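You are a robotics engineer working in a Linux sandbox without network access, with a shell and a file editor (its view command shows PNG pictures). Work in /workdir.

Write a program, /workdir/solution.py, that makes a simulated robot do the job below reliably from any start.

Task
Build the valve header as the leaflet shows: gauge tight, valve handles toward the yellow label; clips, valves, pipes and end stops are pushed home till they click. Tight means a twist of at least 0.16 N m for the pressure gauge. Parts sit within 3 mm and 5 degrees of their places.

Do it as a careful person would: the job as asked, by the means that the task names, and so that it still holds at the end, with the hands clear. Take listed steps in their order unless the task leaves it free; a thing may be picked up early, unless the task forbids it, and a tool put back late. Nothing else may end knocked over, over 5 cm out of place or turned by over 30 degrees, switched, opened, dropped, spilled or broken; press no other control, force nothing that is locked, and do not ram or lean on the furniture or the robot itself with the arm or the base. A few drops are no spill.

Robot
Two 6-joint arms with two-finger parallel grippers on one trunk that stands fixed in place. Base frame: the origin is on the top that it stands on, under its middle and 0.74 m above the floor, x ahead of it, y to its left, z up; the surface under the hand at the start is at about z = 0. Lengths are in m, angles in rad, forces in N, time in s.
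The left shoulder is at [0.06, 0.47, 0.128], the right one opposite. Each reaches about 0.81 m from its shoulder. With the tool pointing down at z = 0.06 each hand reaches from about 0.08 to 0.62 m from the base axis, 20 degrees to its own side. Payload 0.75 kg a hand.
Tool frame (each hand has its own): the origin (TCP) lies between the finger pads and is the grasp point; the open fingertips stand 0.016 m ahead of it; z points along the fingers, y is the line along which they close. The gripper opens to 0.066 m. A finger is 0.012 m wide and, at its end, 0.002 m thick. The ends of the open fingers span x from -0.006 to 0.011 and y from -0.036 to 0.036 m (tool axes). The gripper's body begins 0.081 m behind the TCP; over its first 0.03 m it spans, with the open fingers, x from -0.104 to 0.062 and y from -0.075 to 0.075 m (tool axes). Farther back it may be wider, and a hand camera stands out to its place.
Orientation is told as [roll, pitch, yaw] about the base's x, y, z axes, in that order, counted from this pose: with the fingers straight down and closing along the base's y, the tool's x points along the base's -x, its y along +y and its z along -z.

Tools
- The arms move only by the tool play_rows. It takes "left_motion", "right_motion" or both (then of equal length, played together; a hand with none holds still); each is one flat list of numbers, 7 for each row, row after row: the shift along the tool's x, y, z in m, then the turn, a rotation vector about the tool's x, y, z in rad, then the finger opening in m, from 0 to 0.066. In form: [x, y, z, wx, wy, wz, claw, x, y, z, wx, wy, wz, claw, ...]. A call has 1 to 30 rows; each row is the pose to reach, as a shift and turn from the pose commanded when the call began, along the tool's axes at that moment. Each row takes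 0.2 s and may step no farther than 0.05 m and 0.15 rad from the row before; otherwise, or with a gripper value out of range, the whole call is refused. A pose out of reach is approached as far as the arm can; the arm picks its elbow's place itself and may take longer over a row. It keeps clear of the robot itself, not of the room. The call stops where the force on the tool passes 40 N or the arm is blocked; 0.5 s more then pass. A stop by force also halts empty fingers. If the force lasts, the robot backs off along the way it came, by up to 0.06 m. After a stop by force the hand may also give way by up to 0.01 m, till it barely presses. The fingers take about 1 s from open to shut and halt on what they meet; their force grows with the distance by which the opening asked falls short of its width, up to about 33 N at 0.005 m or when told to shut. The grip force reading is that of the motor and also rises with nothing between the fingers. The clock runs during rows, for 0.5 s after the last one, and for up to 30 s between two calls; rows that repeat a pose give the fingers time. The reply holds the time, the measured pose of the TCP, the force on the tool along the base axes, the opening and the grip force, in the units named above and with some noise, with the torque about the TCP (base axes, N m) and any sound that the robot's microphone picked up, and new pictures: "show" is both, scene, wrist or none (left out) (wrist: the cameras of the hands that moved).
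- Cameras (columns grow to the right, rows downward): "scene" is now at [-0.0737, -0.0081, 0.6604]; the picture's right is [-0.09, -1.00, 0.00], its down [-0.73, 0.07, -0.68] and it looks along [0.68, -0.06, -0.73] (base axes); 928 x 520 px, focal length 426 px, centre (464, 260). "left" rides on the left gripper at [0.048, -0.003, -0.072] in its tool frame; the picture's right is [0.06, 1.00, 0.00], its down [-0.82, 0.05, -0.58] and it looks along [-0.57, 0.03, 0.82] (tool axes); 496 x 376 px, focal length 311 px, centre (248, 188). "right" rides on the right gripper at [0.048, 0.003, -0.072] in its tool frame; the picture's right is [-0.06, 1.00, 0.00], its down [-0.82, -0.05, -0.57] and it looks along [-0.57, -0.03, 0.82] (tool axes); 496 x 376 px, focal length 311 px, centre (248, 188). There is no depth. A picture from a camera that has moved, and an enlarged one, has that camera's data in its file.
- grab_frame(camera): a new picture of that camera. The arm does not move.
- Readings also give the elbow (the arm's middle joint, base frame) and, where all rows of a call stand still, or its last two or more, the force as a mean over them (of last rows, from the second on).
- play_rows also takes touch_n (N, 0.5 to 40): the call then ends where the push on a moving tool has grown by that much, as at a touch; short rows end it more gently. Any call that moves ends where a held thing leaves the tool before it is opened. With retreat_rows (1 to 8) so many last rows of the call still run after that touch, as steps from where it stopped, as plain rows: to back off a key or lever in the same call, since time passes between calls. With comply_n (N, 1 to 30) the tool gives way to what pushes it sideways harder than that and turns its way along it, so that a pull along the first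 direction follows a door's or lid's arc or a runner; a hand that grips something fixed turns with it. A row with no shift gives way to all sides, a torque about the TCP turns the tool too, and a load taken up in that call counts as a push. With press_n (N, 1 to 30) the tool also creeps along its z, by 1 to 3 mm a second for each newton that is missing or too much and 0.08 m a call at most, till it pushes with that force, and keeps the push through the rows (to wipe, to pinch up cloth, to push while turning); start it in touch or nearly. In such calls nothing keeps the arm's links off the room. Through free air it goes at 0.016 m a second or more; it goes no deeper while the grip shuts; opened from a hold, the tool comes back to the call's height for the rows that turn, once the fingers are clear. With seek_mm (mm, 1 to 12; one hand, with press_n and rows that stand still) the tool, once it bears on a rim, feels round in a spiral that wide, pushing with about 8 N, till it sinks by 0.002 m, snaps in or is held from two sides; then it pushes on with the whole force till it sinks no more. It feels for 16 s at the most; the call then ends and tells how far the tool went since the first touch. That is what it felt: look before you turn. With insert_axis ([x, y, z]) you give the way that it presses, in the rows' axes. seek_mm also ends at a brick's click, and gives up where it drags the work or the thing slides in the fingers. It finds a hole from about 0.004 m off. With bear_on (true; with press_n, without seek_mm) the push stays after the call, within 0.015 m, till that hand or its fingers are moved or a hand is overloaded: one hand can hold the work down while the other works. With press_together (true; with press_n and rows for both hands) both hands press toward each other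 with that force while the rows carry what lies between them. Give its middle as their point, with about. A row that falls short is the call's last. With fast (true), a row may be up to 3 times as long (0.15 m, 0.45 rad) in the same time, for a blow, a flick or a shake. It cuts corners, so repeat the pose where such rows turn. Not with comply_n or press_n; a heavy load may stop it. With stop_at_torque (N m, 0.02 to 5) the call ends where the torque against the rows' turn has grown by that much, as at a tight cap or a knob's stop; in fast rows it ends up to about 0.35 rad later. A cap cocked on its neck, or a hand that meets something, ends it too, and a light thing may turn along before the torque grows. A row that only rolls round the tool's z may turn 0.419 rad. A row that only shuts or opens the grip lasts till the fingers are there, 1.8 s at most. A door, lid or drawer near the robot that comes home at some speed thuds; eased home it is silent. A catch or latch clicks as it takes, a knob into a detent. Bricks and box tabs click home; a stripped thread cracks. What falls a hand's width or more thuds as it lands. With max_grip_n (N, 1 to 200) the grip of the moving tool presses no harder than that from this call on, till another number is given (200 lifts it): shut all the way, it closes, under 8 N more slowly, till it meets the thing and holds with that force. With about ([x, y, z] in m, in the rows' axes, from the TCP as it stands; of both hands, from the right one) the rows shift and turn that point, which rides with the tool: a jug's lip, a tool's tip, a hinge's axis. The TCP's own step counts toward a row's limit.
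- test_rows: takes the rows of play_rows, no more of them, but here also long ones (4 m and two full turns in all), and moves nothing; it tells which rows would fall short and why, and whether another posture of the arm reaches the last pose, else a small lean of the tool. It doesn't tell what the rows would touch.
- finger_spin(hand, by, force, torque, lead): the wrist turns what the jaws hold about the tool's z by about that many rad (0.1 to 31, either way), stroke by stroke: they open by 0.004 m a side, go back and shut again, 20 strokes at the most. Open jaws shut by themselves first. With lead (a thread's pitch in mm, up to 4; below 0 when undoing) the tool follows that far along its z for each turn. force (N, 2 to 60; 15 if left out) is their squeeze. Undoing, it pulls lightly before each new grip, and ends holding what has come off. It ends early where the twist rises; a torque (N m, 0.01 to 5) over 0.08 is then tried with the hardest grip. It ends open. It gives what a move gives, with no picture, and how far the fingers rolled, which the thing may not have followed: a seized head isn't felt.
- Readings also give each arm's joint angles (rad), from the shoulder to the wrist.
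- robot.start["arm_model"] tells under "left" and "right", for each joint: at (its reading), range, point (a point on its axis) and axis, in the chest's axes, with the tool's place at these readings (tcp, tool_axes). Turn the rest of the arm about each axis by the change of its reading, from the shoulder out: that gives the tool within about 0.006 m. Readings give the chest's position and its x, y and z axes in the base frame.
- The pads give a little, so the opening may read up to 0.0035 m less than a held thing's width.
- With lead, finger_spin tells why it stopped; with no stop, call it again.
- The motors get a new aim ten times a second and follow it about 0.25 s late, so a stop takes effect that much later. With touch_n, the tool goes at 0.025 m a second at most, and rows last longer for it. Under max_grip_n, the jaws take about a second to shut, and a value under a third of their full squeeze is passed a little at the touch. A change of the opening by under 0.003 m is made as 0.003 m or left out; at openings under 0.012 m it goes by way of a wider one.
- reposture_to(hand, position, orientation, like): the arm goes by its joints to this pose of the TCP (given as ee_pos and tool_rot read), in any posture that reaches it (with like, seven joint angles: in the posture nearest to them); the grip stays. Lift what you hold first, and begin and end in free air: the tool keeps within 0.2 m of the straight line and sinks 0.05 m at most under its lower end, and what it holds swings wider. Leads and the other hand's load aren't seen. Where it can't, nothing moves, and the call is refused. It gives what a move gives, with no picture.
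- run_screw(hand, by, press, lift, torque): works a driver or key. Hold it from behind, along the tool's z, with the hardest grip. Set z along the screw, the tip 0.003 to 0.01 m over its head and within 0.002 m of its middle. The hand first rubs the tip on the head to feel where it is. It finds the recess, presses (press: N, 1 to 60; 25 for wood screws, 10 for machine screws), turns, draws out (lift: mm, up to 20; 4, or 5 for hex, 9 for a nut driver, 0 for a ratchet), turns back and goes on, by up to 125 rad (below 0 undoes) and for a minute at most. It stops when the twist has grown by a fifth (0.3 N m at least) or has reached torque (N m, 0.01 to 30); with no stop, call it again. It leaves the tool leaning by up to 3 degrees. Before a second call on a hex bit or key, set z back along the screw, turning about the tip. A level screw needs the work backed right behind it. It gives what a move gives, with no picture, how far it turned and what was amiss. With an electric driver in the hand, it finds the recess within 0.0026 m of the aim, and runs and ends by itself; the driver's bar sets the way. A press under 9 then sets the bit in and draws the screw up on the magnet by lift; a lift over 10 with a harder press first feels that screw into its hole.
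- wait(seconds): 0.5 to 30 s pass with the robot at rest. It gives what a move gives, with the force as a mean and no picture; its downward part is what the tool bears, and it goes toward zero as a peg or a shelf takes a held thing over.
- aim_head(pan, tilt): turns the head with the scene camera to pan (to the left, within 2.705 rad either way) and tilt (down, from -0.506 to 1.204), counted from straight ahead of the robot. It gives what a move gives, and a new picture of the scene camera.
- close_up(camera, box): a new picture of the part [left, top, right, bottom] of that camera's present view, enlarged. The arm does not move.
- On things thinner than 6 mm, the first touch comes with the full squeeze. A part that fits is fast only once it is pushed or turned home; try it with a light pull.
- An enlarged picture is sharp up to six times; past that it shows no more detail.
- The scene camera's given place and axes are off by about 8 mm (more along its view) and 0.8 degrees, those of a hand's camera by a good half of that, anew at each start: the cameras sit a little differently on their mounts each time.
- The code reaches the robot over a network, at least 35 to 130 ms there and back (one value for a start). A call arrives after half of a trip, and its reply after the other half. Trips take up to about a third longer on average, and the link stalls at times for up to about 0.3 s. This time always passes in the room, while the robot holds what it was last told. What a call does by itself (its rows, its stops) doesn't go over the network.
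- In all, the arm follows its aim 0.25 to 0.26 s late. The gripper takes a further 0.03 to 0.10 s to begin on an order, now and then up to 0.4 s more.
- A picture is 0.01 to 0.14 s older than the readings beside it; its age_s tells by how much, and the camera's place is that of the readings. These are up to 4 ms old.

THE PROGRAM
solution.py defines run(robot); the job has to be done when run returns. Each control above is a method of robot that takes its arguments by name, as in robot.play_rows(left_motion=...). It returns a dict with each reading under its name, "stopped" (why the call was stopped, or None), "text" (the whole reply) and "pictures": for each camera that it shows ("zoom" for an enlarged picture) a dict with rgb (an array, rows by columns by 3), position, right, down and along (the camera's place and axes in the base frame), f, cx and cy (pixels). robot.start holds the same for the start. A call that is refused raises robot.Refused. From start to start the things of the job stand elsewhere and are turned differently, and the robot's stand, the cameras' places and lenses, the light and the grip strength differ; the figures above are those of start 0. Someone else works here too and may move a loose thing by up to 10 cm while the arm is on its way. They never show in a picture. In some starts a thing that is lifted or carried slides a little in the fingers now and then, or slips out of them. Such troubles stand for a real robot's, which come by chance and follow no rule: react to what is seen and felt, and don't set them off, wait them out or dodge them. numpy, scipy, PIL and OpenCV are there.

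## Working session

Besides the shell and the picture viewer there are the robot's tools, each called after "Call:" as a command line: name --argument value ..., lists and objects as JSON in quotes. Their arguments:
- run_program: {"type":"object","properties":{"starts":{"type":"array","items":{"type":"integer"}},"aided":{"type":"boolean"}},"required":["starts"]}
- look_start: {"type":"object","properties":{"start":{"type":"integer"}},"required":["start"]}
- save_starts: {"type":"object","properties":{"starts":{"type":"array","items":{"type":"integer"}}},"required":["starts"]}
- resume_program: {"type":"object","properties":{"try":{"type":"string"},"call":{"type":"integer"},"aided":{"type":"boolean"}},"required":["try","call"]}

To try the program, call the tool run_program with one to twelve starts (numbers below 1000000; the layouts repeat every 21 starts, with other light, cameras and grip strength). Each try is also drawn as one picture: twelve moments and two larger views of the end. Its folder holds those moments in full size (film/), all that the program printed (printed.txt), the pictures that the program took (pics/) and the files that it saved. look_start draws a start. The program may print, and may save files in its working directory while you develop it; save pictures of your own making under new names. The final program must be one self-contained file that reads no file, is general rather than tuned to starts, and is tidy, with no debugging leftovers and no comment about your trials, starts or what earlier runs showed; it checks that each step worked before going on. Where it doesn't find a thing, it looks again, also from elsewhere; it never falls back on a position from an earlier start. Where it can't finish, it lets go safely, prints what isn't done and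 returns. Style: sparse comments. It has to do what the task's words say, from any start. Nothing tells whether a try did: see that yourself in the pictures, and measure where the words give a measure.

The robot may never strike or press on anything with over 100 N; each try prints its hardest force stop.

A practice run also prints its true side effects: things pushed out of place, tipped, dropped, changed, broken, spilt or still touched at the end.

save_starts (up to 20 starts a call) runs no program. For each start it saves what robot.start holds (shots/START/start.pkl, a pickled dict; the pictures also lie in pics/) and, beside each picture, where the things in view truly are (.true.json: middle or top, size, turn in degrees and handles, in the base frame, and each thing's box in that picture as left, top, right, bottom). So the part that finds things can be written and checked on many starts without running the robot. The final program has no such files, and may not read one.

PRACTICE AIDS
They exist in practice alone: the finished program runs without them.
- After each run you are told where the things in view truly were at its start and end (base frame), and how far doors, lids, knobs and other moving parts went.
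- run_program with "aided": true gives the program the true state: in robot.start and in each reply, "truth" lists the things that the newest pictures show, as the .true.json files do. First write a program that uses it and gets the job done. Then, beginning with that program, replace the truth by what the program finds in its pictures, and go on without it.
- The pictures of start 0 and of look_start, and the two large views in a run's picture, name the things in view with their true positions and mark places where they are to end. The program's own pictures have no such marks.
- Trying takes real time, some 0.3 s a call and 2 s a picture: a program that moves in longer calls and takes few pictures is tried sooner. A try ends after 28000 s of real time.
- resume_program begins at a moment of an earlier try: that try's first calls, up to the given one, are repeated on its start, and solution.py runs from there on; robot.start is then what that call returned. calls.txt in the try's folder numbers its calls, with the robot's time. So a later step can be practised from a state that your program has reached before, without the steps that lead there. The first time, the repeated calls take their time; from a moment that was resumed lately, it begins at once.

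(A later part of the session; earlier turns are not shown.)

```bash
cd /workdir && cat src/g_plan.py; sed -n 175,250p src/c_vision.py
```

```text
# ---------------------------------------------------------------- grips and plans

PAD, TIP = np.array([3., 0, 7]), np.array([3., 0, 15])
BACK, SPARE, SNUG = 55., 12., 7.
REGRIP = 6.
# how far over its seat a part meets the rim
DEPTH = {'header': 26., 'clip': 7.5, 'gauge': 6., 'valve': 16.5, 'pipe': 18.5, 'stop': 15.5}


class Grips:
    """Tool poses in a part's axes, as kinds by twins, with their widths and costs; firm ones will do to fit it."""

    def __init__(self, part):
        rows = []
        for centre, across, width, cost, firm, *shallow in self.pinches(part):
            along = unit(np.cross(across, -Z if abs(across[2]) < .9 else X))
            base = np.c_[along, across, np.cross(along, across)]
            for pitch in np.arange(-180, 180, 7.5 if part.kind == 'valve' else 5.625 if part.round else 11.25):
                for flip in (0, PI)[:1 if part.round and abs(across[2]) < .9 else 2]:
                    R = base @ rot(pitch * DEG * Y) @ rot(flip * Z)
                    rows.append((pose(centre - R @ (PAD + sum(shallow) * Z), R), width, cost, firm))
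        T, self.width, self.cost, self.firm = (np.array(a) for a in zip(*rows))
        free = np.ones(len(T), bool)
        for back in (0, 8, 18, 32):
            P = hand_points(T @ pose(-back * Z), np.minimum(self.width + SPARE, OPEN))
            free &= (part.shape.distance(P.reshape(-1, 3)).min(0).reshape(len(T), -1) - HAND[:, 4] - WARY[:len(HAND)] / 2).min(1) > .3
        faces = np.array([(x, s, 15 - b, .1 * b + 1.3) for b in (-2, 2, 6, 12, 20, 30) for s in (-1, 1)
                          for x in np.linspace(-3.5 - .36 * b, 9.5 + .25 * b, 5)])
        P = np.tile(faces[:, :3], (len(T), 1, 1))
        P[..., 1] *= self.width[:, None] / 2 + faces[:, 3]
        P = P @ np.swapaxes(T[:, :3, :3], 1, 2) + T[:, None, :3, 3]
        free &= part.shape.distance(P.reshape(-1, 3)).min(0).reshape(len(T), -1).min(1) > 0
        self.width, self.cost, self.firm = self.width[free], self.cost[free], self.firm[free]
        self.T = part.twins @ T[free, None]

    @staticmethod
    def pinches(part):
        p = lambda *v: np.array(v, float)
        if part.kind == 'header':
            yield from ((p(0, y, 1), X, 25.4, 0, True) for y in (-5,))
            yield from ((p(0, -23, 27.5), heading(a * DEG), 15.8, 3, True) for a in range(0, 180, 15))
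        elif part.kind == 'clip':
            yield p(0, 0, 12), X, 45, 0, True
            yield p(0, 0, 15), Y, 20, 1.5, False
            yield from ((p(0, 0, z), X, 45, 2, False, 4) for z in (5, 9))
            yield from ((p(0, 0, 15), heading((90 + a) * DEG), 20 + .65 * abs(a), 2 + abs(a) / 10, False) for a in (-32, -16, 16, 32))
        elif part.kind == 'gauge':
            yield p(.8, 0, 45), Y, 50, 0, True
            yield p(.8, 0, 50), X, 22.5, 0, True
            yield from ((p(.8, 0, 45), rot(a * DEG * X) @ Y, 50, abs(a) / 30, True) for a in (-50, -25, 25, 50))
            yield from ((p(0, 0, 8), heading(a * DEG), 21.4, 4, False) for a in (60, 90, 120))
        elif part.kind == 'valve':
            yield from ((p(0, 0, 31) + 6.6 * heading(a * DEG), heading(a * DEG), 37.3, 0, True) for a in (-16.3, 0, 16.3))
            yield from ((p(0, 0, z), Y, 23, .5, True) for z in (24, 38))
            yield from ((p(0, 0, z), heading(a * DEG), 24, 2.5, z > 31) for z in (6, 55) for a in range(15, 180, 30))
            yield p(0, 0, 31), Z, 62, 4, False
        elif part.kind == 'pipe':
            yield from ((p(0, 0, z), Y, 16, cost, True) for z, cost in ((55, 0), (70, .3)))
        else:
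            yield from ((p(0, 0, z), Y, 24, cost, True) for z, cost in ((12.5, 0), (8, .5)))
            yield p(0, 0, 11), Z, 22, 2, False
            yield p(0, 0, 16), Y, 24, 3, False, 4


def clearance(obstacles, P, radii, reach=25.):
    """Least gap between balls (poses by balls by 3) and the obstacles or the table, for each pose."""
    least = np.minimum(P[..., 2] - radii, reach)
    lo, hi = obstacles.hulls().min(1), obstacles.hulls().max(1)
    flat, r = P.reshape(-1, 3), np.broadcast_to(radii, P.shape[:-1]).ravel()
    least = least.ravel()
    pad = (r + reach)[:, None]
    upper, lower = flat + pad, flat - pad
    for k in np.flatnonzero((lo < upper.max(0)).all(1) & (hi > lower.min(0)).all(1)):
        i = np.flatnonzero(upper[:, 1] > lo[k, 1])
        i = i[(lower[i] < hi[k]).all(1) & (upper[i] > lo[k]).all(1)]
        if len(i):
            least[i] = np.minimum(least[i], obstacles.only([k]).distance(flat[i])[0] - r[i])
    return least.reshape(P.shape[:-1]).min(-1)


def lift_of(part):
    return max(DEPTH[part.kind] + 12, 22)


def free_spots(bench, part):
    """A level spot with room for a part in each zone of the table."""
    tall = bench.shape(part)
    tall = tall.only(tall.hulls()[..., 2].max(1) > BOARD_TOP + 3)
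    spots = np.array([(x, y, 0.) for x in np.arange(300, 601, 20) for y in np.arange(-480, 481, 20)])
    spots[:, 2] = [bench.ground(p) for p in spots]
    margin = min(part.radius, 40) + 22
    level = [all(bench.ground(p + margin * heading(a)) == p[2] for a in np.arange(8) * PI / 4) for p in spots]
    space = tall.distance(spots + 12 * Z).min(0)
    merit = np.where(level & (space > margin - 5) & (spots[:, 2] <= BOARD_TOP), np.minimum(space, 75), -np.inf)
    merit -= ramp(np.hypot(spots[:, 0] - 60, np.abs(spots[:, 1]) - 470), 480, 720) * 25
    if part.T is not None:
        merit -= np.linalg.norm(spots - part.centre(), axis=1) / 40
    zone = np.digitize(spots[:, 1], [-330, -170, -50, 50, 170, 330]) + 7 * ((spots[:, 0] < MIDDLE[0]) & (np.abs(spots[:, 1]) < 330))
    best = [np.where(zone == z, merit, -np.inf) for z in np.unique(zone)]
    return [spots[m.argmax()] for m in best if m.max() > -np.inf]


def free_drags(bench, part):
    """Shifts along rays, and whether a part can be slid so far over what it lies on."""
    near, skin = bench.shape(part), apply(part.T, part.skin[::2])
    near = near.only(near.hulls()[..., 2].max(1) > skin[:, 2].min() + 3).near(part.centre(), part.radius + 170)
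    least = max(min(8, near.distance(skin).min(initial=9) - .5), 1) if skin[:, 2].min() < BOARD_TOP + 10 else np.inf
    shifts = np.array([np.outer(range(0, 161, 8), heading(a)) for a in np.arange(0, 2 * PI, PI / 18)])
    free = np.zeros(shifts.shape[:2], bool)
    for ray, ok in zip(shifts, free):
        for i, v in enumerate(ray):
            if i and (near.distance(skin + v).min(initial=9) < least or bench.ground(part.centre() + v) != bench.ground(part.centre())):
                break
            ok[i] = True
    return shifts, free


class Planner:
    """Finds the grips, and the places to put a part down between them, that bring it to a goal."""

    def __init__(self, bench, hands, part, goals, extra=()):
        self.bench, self.hands, self.part = bench, hands, part
        self.obstacles = bench.shape(part)
        self.grips = part.grips = getattr(part, 'grips', None) or Grips(part)
        self.goals, self.extra = goals, list(extra)
        self.finish = np.min([self.table(T, True) for T in goals], 0) + np.where(self.grips.firm, 0, np.inf)
        self.places = None
        self.own = np.array([self.grips.cost + 2 * self.alike(hand, self.grips.T, part.used).max(1) for hand in hands])

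    @staticmethod
    def alike(hand, tools, earlier):
        """How often the hand has been at about each of these poses before."""
        near = lambda T: np.linalg.norm((tools - T)[..., :3, :] / [1, 1, 1, 40], axis=(-1, -2))
        return sum((np.exp(-(near(T) / .5) ** 2) for side, T in earlier if side == hand.side), np.zeros(tools.shape[:-2]))

    def rate(self, hand, tools, widths, exact, level=0., first=False, look=False, margin=0.):
        """Cost of holding the part, and of coming and going, with each of these tool poses."""
        cost = np.full(len(tools), np.inf)
        i = np.flatnonzero(tools[:, 2, 2] < .3)
        poses = np.array([tools[i], tools[i] @ pose(-BACK * Z), pose(lift_of(self.part) * Z) @ tools[i]])
        q, room = hand.solve(poses)
        room = np.where(np.abs(q - q[0]).max((0, 2)) < 1, room.min(0), -1)
        if self.part.weight > HEAVY:
            room = np.minimum(room - .15 * (not look), (hand.loaded_reach + 160 * first - stretch(hand.side, tools[i, :3, 3])) / 150)
            room = np.minimum(room, q[::2, :, 2].min(0) - BENT + .4 * first)
        keep = np.flatnonzero(room > 0)
        opening = np.minimum(widths[i[keep]] + SNUG, OPEN)
        gaps = (hand_points(poses[0, keep], opening)[..., 2] - (RADII + WARY)[:len(HAND)]).min(1, initial=99) - level
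        keep, opening, gaps = keep[gaps > -1], opening[gaps > -1], gaps[gaps > -1]
        if exact and len(keep):
            path = np.array([q[0, keep] + s * (q[n, keep] - q[0, keep]) for n, s in ((1, 0), (1, .2), (1, .5), (1, 1), (2, 1))])
            gaps = clearance(self.obstacles, hand.points(path, opening), RADII + WARY, 6).min(0)
        i, room, lean = i[keep], room[keep], np.arccos(-tools[i[keep], 2, 2])
        tight = 2 * ramp(gaps, 3, 0) + 6 * ramp(gaps, 0, -2)
        cost[i] = np.where(gaps > -2, tight + 4 * ramp(room, .4, 0) ** 2 + margin * ramp(room, .14, .04) + .7 * lean ** 2, np.inf)
        cost[i] += 4 * ramp(q[0, keep, 2], .85, .35) ** 2
        if look:
            cost += 4 * ramp(tools[:, 2, :3] @ hand.lens[:3, 2], -.65, -.1)
        else:
            cost[i] += 3 * ramp(q[0, keep, 2], 1.15, .7)
        return cost

    def costs(self, hand, T, exact, first=False, look=True):
        g = self.grips
        level = 0 if exact else apply(T, self.part.skin)[:, 2].min()
        tools, widths = (T @ g.T).reshape(-1, 4, 4), np.repeat(g.width, g.T.shape[1])
        return self.rate(hand, tools, widths, exact, level, first, look, 4 if look else 8).reshape(g.T.shape[:2])

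    def table(self, T, exact, look=False):
        return np.array([self.costs(hand, T, exact, False, look).min(1) for hand in self.hands])

    def free_places(self):
        part, out = self.part, list(self.extra)
        tall = self.obstacles.only(self.obstacles.hulls()[..., 2].max(1) > BOARD_TOP + 3)
        for spot in free_spots(self.bench, part):
            for rest in part.lying(15 if part.kind in ('valve', 'header') else 30, True):
                T = shifted(rest, spot)
                stays = rest[2, 2] > .9 or part.kind != 'header'
                if stays and tall.distance(apply(T, part.skin[::3])).min() > 8 and not self.bench.straddles(part, T):
                    out.append(T)
        return out

    def survey_places(self):
        if self.places is None:
            self.places = self.free_places()
            self.exact = np.zeros(len(self.places), bool)
            self.tables = np.array([self.table(T, False) for T in self.places]).reshape(-1, *self.finish.shape)
            self.toll = REGRIP + np.array([self.risk(T) for T in self.places])

    def risk(self, T):
        """What speaks against leaving the part like this: it may roll, topple or catch."""
        part, upright = self.part, abs(T[2, 2]) > .9
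        if part.kind == 'clip':
            return 12 if abs(T[2, 0]) > .9 else 0 if upright else 2
        return 3 * (part.round and not upright) + 1.5 * (upright and part.radius > 30) + 6 * (part.foot(T) > RAISED)

    def onward(self):
        """The cost from each place on, and from each grip on."""
        held = self.finish + self.own
        lying = np.full(len(self.places), np.inf)
        for _ in range(3 * bool(self.places)):
            lying = (self.tables + held).min((1, 2)) + self.toll
            held = np.minimum(self.finish, (self.tables + lying[:, None, None]).min(0)) + self.own
        return lying, held

    def confirmed(self, place, lying, held):
        """Checks the places of the best plan from this place on for obstacles; true if all had been checked."""
        for _ in range(4):
            if not self.exact[place]:
                self.tables[place], self.exact[place] = self.table(self.places[place], True), True
                return False
            h, c = np.unravel_index((self.tables[place] + held).argmin(), held.shape)
            via = self.tables[:, h, c] + lying
            if self.finish[h, c] <= via.min():
                break
            place = via.argmin()
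        return True

    def drag(self, hand, tool, width):
        """The shift by which a heavy part is best slid toward the shoulder before it is lifted."""
        shifts, free = self.drags
        q, room = hand.solve(np.array([shifted(tool, v) for v in shifts[free]]))
        gaps = clearance(self.obstacles, hand.points(q, width), RADII + WARY, 1)
        ok = free.copy()
        ok[free] = (room > min(room[0], .1) - .02) & (gaps > gaps[0] - 1)
        v = shifts[np.logical_and.accumulate(ok, 1)]
        return v[(np.maximum(stretch(hand.side, tool[:3, 3] + v), hand.loaded_reach - 55) + .15 * np.linalg.norm(v, axis=1)).argmin()]

    def pick(self):
        """The hand, the tool's pose in the part's axes and the width for the next grip."""
        g, part = self.grips, self.part
        first = np.array([self.costs(hand, part.T, True, True) for hand in self.hands])
        if part.weight > HEAVY:
            self.drags = free_drags(self.bench, part)
            for h, c, t in np.argwhere(np.isfinite(first)):
                hand, tool = self.hands[h], part.T @ g.T[c, t]
                over = stretch(hand.side, tool[:3, 3] + self.drag(hand, tool, g.width[c])) - hand.loaded_reach
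                first[h, c, t] += 8 * ramp(over, -50, 0) if over < 0 else np.inf
        first += [2.5 * self.alike(hand, part.T @ g.T, part.failed) for hand in self.hands]
        held = self.finish + self.own
        if (first.min(2) + held).min() > REGRIP + 1:
            self.survey_places()
            while self.places:
                lying, held = self.onward()
                h, c = np.unravel_index((first.min(2) + held).argmin(), held.shape)
                via = self.tables[:, h, c] + lying
                if self.finish[h, c] <= via.min() or self.confirmed(via.argmin(), lying, held):
                    break
        total = first + held[..., None]
        h, c, t = np.unravel_index(total.argmin(), total.shape)
        self.total = total.min()
        if not np.isfinite(self.total):
            raise Blocked(f'no grip brings the {part.name} to its place')
        return self.hands[h], g.T[c, t], g.width[c], g.firm[c]

    def put(self, hand, firm):
        """Where to take the held part, as which twin, and whether that is a goal."""
        def best(T, exact):
            poses = T @ self.part.twins
            level = 0 if exact else apply(T, self.part.skin)[:, 2].min()
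            cost = self.rate(hand, poses @ hand.grip, np.full(len(poses), hand.width), exact, level)
            cost += .1 * np.abs(hand.solve(poses @ hand.grip)[0] - hand.q).max(1)
            return cost.min(), T, self.part.twins[cost.argmin()]

        cost, *goal = min((best(T, True) for T in self.goals), key=lambda b: b[0])
        cost += 0 if firm else np.inf
        if cost > REGRIP + 2:
            self.survey_places()
            found = [best(T, False) for T in self.places]
            checked = set()
            while self.places:
                lying, held = self.onward()
                via = np.array([f[0] for f in found]) + np.minimum(lying, 80)
                i = int(via.argmin())
                if not via[i] < cost:
                    break
                if i not in checked:
                    found[i] = best(self.places[i], True)
                    checked.add(i)
                elif self.confirmed(i, lying, held):
                    return *found[i][1:], False
        if not np.isfinite(cost):
            raise Trouble(f'no way on with the {self.part.name} as it is held')
        return *goal, True


def route(hand, goal, obstacles, opening):
    """Joint angles along a free way to the goal, arched as high as it needs to be."""
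    def gaps(path):
        P, n = hand.points(path, opening), len(HAND)
        least = np.minimum(clearance(obstacles, P[:, :n], (RADII + WARY)[:n]), clearance(obstacles, P[:, n:], RADII[n:]))
        if hand.held is None:
            return least
        T = hand.pose(path) @ inv(hand.grip)
        P = hand.held.skin[::3] @ np.swapaxes(T[:, :3, :3], 1, 2) + T[:, None, :3, 3]
        return np.minimum(least, clearance(obstacles, P, 1.))

    def levelled(path):
        """Keeps a heavy part from tilting on the way."""
        T = hand.pose(path)
        ups = T[:, :3, :3] @ hand.grip[2, :3]
        want = ups[0] + np.outer(np.linspace(0, 1, len(path)), ups[-1] - ups[0])
        q, room = hand.solve(np.array([nudged(A, 0, swing(a, b)) for A, a, b in zip(T, ups, want)]))
        return q if room.min() > -.03 and np.abs(np.diff(q, axis=0)).max() < .5 else path

    def spaced(corners, step):
        fine = np.concatenate([np.linspace(a, b, 30, endpoint=False) for a, b in zip(corners, corners[1:])] + [corners[-1:]])
        fine = levelled(fine) if heavy else fine
        P = hand.points(fine, opening)[:, [0, len(HAND) - 4, len(HAND) - 1]]
        way = np.r_[0, np.cumsum(np.linalg.norm(np.diff(P, axis=0), axis=-1).max(1) + 1e-6)]
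        at = np.linspace(0, way[-1], int(way[-1] / step) + 2)
        return np.array([np.interp(at, way, joint) for joint in fine.T]).T, at

    def ways():
        yield [start, goal]
        heights = [hand.pose(q)[2, 3] for q in (start, goal)]
        for top in np.arange(min(heights) + 25, 380, 25):
            a, b = (hand.raised(q, max(top - z, 15)) for q, z in zip((start, goal), heights))
            yield [start, a, b, goal]
            yield [start, a, (a + b) / 2 - [0, .25, 0, 0, 0, 0], b, goal]
        for n in range(200):
            if best[1] > -3 - n / 25:
                return
            a, b = (hand.raised(q, RNG.uniform(20, 200)) for q in (start, goal))
            via = [a + s * (b - a) + RNG.normal(size=6) * [.2, .2, .2, .3, .3, .5] - [0, .2, 0, 0, 0, 0]
                   for s in ((.5,), (.15, .85))[n % 2]]
            yield [start, a, *np.clip(via, LOW + [0, 0, .77, 0, 0, 0], HIGH), b, goal]

    start, heavy = hand.q, hand.load > HEAVY
    ends = np.minimum(gaps(np.array([start, goal])).min(), 6) - 3
    best = -np.inf, -np.inf, None
    for corners in ways():
        path, at = spaced(corners, 12)
        margin = (gaps(path) - np.minimum(ends + np.minimum(at, at[-1] - at) / 5, 16)).min()
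        best = max(best, (min(margin, 0) - at[-1] / 100, margin, corners), key=lambda b: b[0])
        if margin > 0:
            break
    path, _ = spaced(best[2], 8)
    if best[1] < -8 and gaps(path).min() < 0:
        raise Trouble('no free way')
    at, i = [], 0
    while i < len(path) - 1:
        i += int(np.clip(1 + min(i, len(path) - 1 - i) / 2.5, 1, 2 if heavy else 5 if hand.held is None else 4))
        at.append(min(i, len(path) - 1))
    return path[at]
        i = (merit * np.exp(-(steps[2:-2] / reach) ** 2)).argmax(1)
        j = np.arange(self.count)
        a, b, c = g[j, i], g[j, i + 1], g[j, i + 2]
        return steps[i + 2] + .25 * np.clip((c - a) / (2 * b - a - c + 1e-9), -1, 1), merit[j, i]


def leeway(shift, spin, axes=np.eye(3)):
    """Six columns that span the likely shifts (mm) and turns (degrees) along the given axes."""
    S = np.zeros((6, 6))
    S[:3, :3] = axes[:3, :3] * shift
    S[3:, 3:] = axes[:3, :3] * spin * DEG
    return S


def moved_cov(cov, by):
    """A covariance of shift and turn, told for a point that lies by so much from the present one."""
    A = np.eye(6)
    A[:3, 3:] = np.cross(np.eye(3), by).T
    return A @ cov @ A.T


class Fit:
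    """Pose of a shape from its edges in one or more views, starting from a guess T and a leeway."""

    def __init__(self, views, shape, T, S, others=None, about=(0, 0, 0), search=True, tries=500):
        self.views, self.shape, self.others, self.S = views, shape, others, S
        self.start, self.about = T, apply(T, about)
        self.x = np.zeros(6)
        self.score, self.count, self.explained, self.cov = 0., 0, 0., S @ S.T
        if search:
            self.search(tries)
        self.refine((5, 3, 2, 1.5) if search else (7, 4, 2.5, 1.5))

    @property
    def T(self):
        m = self.S @ self.x
        return shifted(turn(m[3:], self.about), m[:3]) @ self.start

    def edges(self, most=500):
        shape = self.shape.at(self.T)
        found = [Edges(v, shape, self.others, most) for v in self.views]
        pivot = self.about + (self.S @ self.x)[:3]
        return [(e, e.slope(pivot) @ self.S) for e in found if e.count]

    def search(self, tries):
        swarm, shrink = None, 1.
        for blur in (12, 6, 6, 3, 3, 1.5):
            seen = self.edges(130)
            if not seen:
                return
            J = np.concatenate([j for _, j in seen])
            size = np.sqrt((J ** 2).sum(1).mean(0)) + 1e-6
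            if swarm is None:
                if blur > 3 and size.max() < 1.2 * blur:
                    continue
                swarm = RNG.normal(size=(3 * tries, 6))
            else:
                jitter = RNG.normal(size=(tries, 6)) * np.minimum(.7 * blur / size, shrink)
                jitter[:len(swarm)] = 0
                swarm = np.resize(swarm, (tries, 6)) + jitter
            shrink *= .7
            score = 0
            for e, j in seen:
                uv = e.uv[:, None] + (j @ (swarm - self.x).T).transpose(0, 2, 1)
                score = score + e.support(uv, blur).sum(0)
            score = score / len(J) - .004 * (swarm ** 2).sum(1)
            swarm = swarm[np.argsort(-score)[:tries // 12]]
            self.x = swarm[0].copy()

    def refine(self, reaches):
        for reach in reaches:
            seen = self.edges()
            if not seen:
                self.score, self.count, self.explained = 0., 0, 0.
                return
            J = np.concatenate([np.einsum('ni,nij->nj', e.n, j) for e, j in seen])
```

```bash
cd /workdir && cat /tmp/t6.py; ls runs | tail -30; ls runs/040* | head -30; cat dev/F dev/S dev/sub.py dev/taps.py; nproc
```

```text
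exec(open('/workdir/dev/rep.py').read())
for run in sys.argv[1:]:
    last={}; print(run); out=[]
    for e in episodes(run):
        th={t['name']:t for t in things(e)}
        if 'brass header' in th: H=np.array(th['brass header']['centre'])*1e3
        for n,t in th.items():
            c=np.array(t['centre'])*1e3
            col=n.split()[0]
            if col in SPIGOT_Y and c[2]>100 and ('valve' in n and abs(c[2]-105)<1.5 or 'pipe' in n and abs(c[2]-160)<1.5 or 'stop' in n and abs(c[2]-198)<1.5) and abs(c[1]-H[1]-9.3-SPIGOT_Y[col])<9:
                v=(int(round(c[0]-H[0]-7*('valve' in n))),int(round(c[1]-H[1]-9.3-SPIGOT_Y[col])),t['tilt'])
                k=n[0]+n.split()[-1][0].replace('l','p')
                if k not in last or np.abs(np.subtract(v,last[k])).max()>1: out.append(f"{e['n']}:{k}{v}".replace(' ','')); last[k]=v
    print(' '.join(out))
037_start46
037_start47
037_start49
037_start51
037_start52
037_start60
038_start44
038_start45
038_start46
038_start47
038_start48
038_start50
038_start51
038_start52
039_start44
039_start45
039_start46
039_start47
039_start48
039_start50
039_start51
039_start52
040_start44
040_start45
040_start46
040_start47
040_start50
040_start51
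040_start52
040_start53
runs/040_start44:
calls.txt
episodes.pkl
film
film.png
log.txt
o0000_bench.jpg
o0022_loc0.jpg
o0029_loc0.jpg
o0032_loc0.jpg
o0033_spot.jpg
o0035_loc0.jpg
o0036_spot.jpg
o0041_grip0.jpg
o0043_grip0.jpg
o0044_loc0.jpg
o0047_heldA0.jpg
o0047_heldB0.jpg
o0050_heldA0.jpg
o0050_heldB0.jpg
o0053_heldA0.jpg
o0053_heldB0.jpg
o0060_seat0.jpg
o0064_loc0.jpg
o0065_spot.jpg
o0067_loc0.jpg
o0068_spot.jpg
o0072_grip0.jpg
o0074_grip0.jpg
o0075_loc0.jpg
#!/bin/bash
for d in /workdir/runs/$1*/; do echo "== $(basename $d) $(grep END $d/log.txt)"; grep -E 'PRINT|DONE|   !|NOTE seated .* (False|None) |NOTE feel .* False|Error' $d/log.txt | grep -v "heard: snap\|went since" | cut -c1-${W:-130} | tail -${2:-14}; echo -n "taps: "; grep 'NOTE feel' $d/log.txt | awk '{n=$4; if(NF>6) n=substr($4,1,1) substr($5,1,1); printf "%s%s%s ", substr(n,1,2), $NF, ($(NF-1)=="False")?"!":""}'; echo; done
#!/bin/bash
for d in /workdir/runs/$1*/; do echo "== $(basename $d)"; grep -E '^\[[0-9]+\] (plan| put|PRINT|SAVED|END|DONE|   !|NOTE)|Error|Trouble' $d/log.txt | grep -v "heard: snap\|went since" | cut -c1-${W:-130} | tail -${2:-60}; done
def sub(f,a,b,n=1):
    f=f if '/' in f else __import__('glob').glob('/workdir/src/'+f+'_*.py')[0]
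    s=open(f).read(); assert a in s,(f,a); open(f,'w').write(s.replace(a,b) if n==0 else s.replace(a,b,n))
import re,sys,glob
for d in sorted(sum((glob.glob(f'runs/{r}*') for r in sys.argv[2:]),[])):
    L=open(d+'/log.txt').read().splitlines(); taps=[]; print(d)
    for l in L:
        if '] plan ' in l: side=re.search(r' (left|right) ',l).group(1)[0]
        if '   held' in l: h=re.sub(r'\s+',' ',l[l.index('off'):l.index('dgrip')]+(l[l.index('true'):] if 'true' in l else '')); taps=[]
        if '    tap' in l: taps.append(','.join(re.findall(r'-?\d+\.\d*',l.split('->')[1].split('F')[0])))
        if 'NOTE feel' in l and sys.argv[1] in l: print(' ',l.split()[0],side,h,'=>',' '.join(taps),'OK' if 'True' in l else '')
2
```

```bash
cd /workdir && python3 /tmp/t6.py 040_start44 040_start45 040_start46 040_start47 040_start50 040_start51 040_start52 040_start53; dev/F 040 8
```

```text
040_start44
358:bv(1,0,1) 412:wv(0,1,2) 442:rv(0,0,1) 468:rp(0,0,0) 493:wv(0,1,0) 493:wp(0,1,0) 519:bp(0,1,0) 565:rs(-1,0,0) 595:ws(0,1,0) 626:bp(0,-1,1) 626:bs(-1,-1,1)
040_start45
331:bv(0,0,0) 400:wv(1,0,1) 470:rv(0,-1,0) 505:rp(0,0,1) 557:wp(0,0,0) 606:bp(0,0,0) 638:rs(0,-1,0) 673:ws(1,-1,1) 724:bs(0,0,0)
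040_start46
352:bv(0,0,1) 398:wv(0,1,1) 445:rv(0,2,3) 472:rv(1,0,0) 472:rp(1,0,0) 505:wp(0,1,0) 539:bp(0,0,0) 579:rs(1,0,0) 609:ws(0,0,0) 642:bs(0,0,0)
040_start47
312:bv(0,0,0) 383:wv(0,0,1) 449:rv(0,0,0) 481:rp(0,0,0) 507:wp(0,0,0) 539:bp(0,-1,0) 622:rs(0,0,0) 650:ws(0,0,0) 704:bs(0,-1,0)
040_start50
342:bv(0,1,2) 409:wv(-1,-1,1) 461:rv(0,0,0) 491:rp(0,1,1) 521:wp(0,0,0) 553:bp(0,1,1) 588:rv(1,0,2) 588:bv(0,0,0) 588:rp(2,2,2) 628:rp(3,4,3) 767:rv(1,1,4) 917:rp(1,6,4) 997:rp(2,4,3) 1053:rv(1,1,2) 1236:rv(1,2,4) 1256:rp(4,5,4) 1298:rp(2,4,3) 1332:wv(0,1,0)
040_start51
424:bv(0,0,0) 508:wv(0,-1,1) 562:rv(0,1,3) 592:rv(0,0,1) 592:rp(0,-1,1) 621:wp(0,1,1) 652:bp(0,0,0) 682:rs(1,1,0) 711:ws(1,0,1) 774:bs(-1,-1,1)
040_start52
489:bv(0,0,1) 574:wv(0,-1,1) 627:rv(0,1,3) 660:rv(0,1,1) 660:rp(0,2,1) 692:wp(-1,0,0) 718:bp(0,0,0) 842:rv(0,-1,0) 842:rp(0,0,0) 842:rs(0,0,0) 874:ws(0,0,0) 906:bs(0,0,0)
040_start53
341:bv(1,0,1) 407:wv(0,0,0) 470:rv(0,0,0) 513:rp(0,0,0) 539:wp(0,0,0) 568:bp(0,0,0) 597:rs(0,0,0) 626:ws(0,0,0) 677:bs(1,0,0)
== 040_start44 [626] END t=1171 real=1740 robot=1447
[132] NOTE feel second clip False 9
[146] NOTE feel second clip False 9
taps: he2 fc1 sc9! sc9! sc7 ga3 bv2 wv5 rv1 rp1 wp1 bp1 rs1 ws2 bs6 
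== 040_start45 [724] END t=1308 real=1757 robot=1412
[511] PRINT white pipe: the white pipe is not to be seen
[518] PRINT white pipe: the white pipe is not to be seen
[585] NOTE feel blue pipe False 9
taps: he1 fc2 sc1 ga1 bv1 wv1 rv1 rp1 wp1 bp9! bp1 rs1 ws4 bs1 
== 040_start46 [642] END t=1121 real=1631 robot=1355
[75] PRINT first clip: the fingers do not get round the first clip
[542] PRINT red stop: the red stop does not lie as thought
taps: he3 fc2 sc6 ga7 bv5 wv2 rv2 rp2 wp2 bp2 rs1 ws3 bs1 
== 040_start47 [704] END t=1308 real=1915 robot=1558
[122] NOTE feel second clip False 9
[675] NOTE feel blue stop False 9
taps: he1 fc1 sc9! sc8 ga1 bv2 wv2 rv1 rp1 wp1 bp1 rs1 ws2 bs9! bs9 
== 040_start50 [1332] END t=2651 real=4346 robot=3803
[1214] NOTE feel red stop False 9
[1234] NOTE feel red stop False 9
[1254] NOTE feel red stop False 9
[1256] PRINT red stop: it does not go in
[1296] NOTE feel red stop False 9
[1313] NOTE feel red stop False 9
[1330] NOTE feel red stop False 9
[1332] PRINT red stop: it does not go in
taps: he4 fc5 sc4 ga1 bv2 wv1 rv3 rp1 wp1 bp1 rs9! rs9! rs9! rs9! rs9! rs9! rs9! rs9! rs9! rs9! rs9! rs9! rs9! rs9! rs9! rs9! rs9! rs9! rs9! rs9! rs9! rs9! rs9! rs9! rs9! rs9! rs9! rs9! rs9! rs9! 
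== 040_start51 [774] END t=1380 real=1949 robot=1594
[34] PRINT header: the header does not lie as thought
[72] NOTE seated header None 0.39 0.15 [-0.1  1.5 -2. ][ 0.1 -0.1 -0. ] False
[72] PRINT header: it does not sit in its place
[119] PRINT first clip: out of reach
[225] NOTE feel second clip False 9
[490] NOTE feel white valve False 9
[727] PRINT blue stop: out of reach
taps: he1 he1 fc8 sc9! sc1 ga2 bv1 wv9! wv1 rv1 rp2 wp1 bp3 rs1 ws1 bs6 
== 040_start52 [906] END t=1576 real=2292 robot=1952
[468] NOTE feel blue valve False 9
[498]    ! play_rows stopped in row 6 (right hand): the held thing left the tool; the commanded pose is now the measured one []
[498] PRINT white valve: it slipped out of the fingers
[743] NOTE feel red stop False 9
[760] NOTE feel red stop False 9
[774] NOTE feel red stop False 9
[776] PRINT red stop: it does not go in
[816] NOTE feel red stop False 9
taps: he1 he1 he1 he1 fc9! fc6 sc3 ga1 bv9! bv1 wv1 rv1 rp2 wp1 bp1 rs9! rs9! rs9! rs9! rs6 ws2 bs1 
== 040_start53 [677] END t=1235 real=1765 robot=1457
[107] NOTE feel first clip False 9
[498] NOTE feel red pipe False 9
[659] NOTE feel blue stop False 9
taps: he1 fc9! fc9 sc2 ga1 bv2 wv3 rv1 rp9! rp1 wp1 bp1 rs1 ws1 bs9! bs1 
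```

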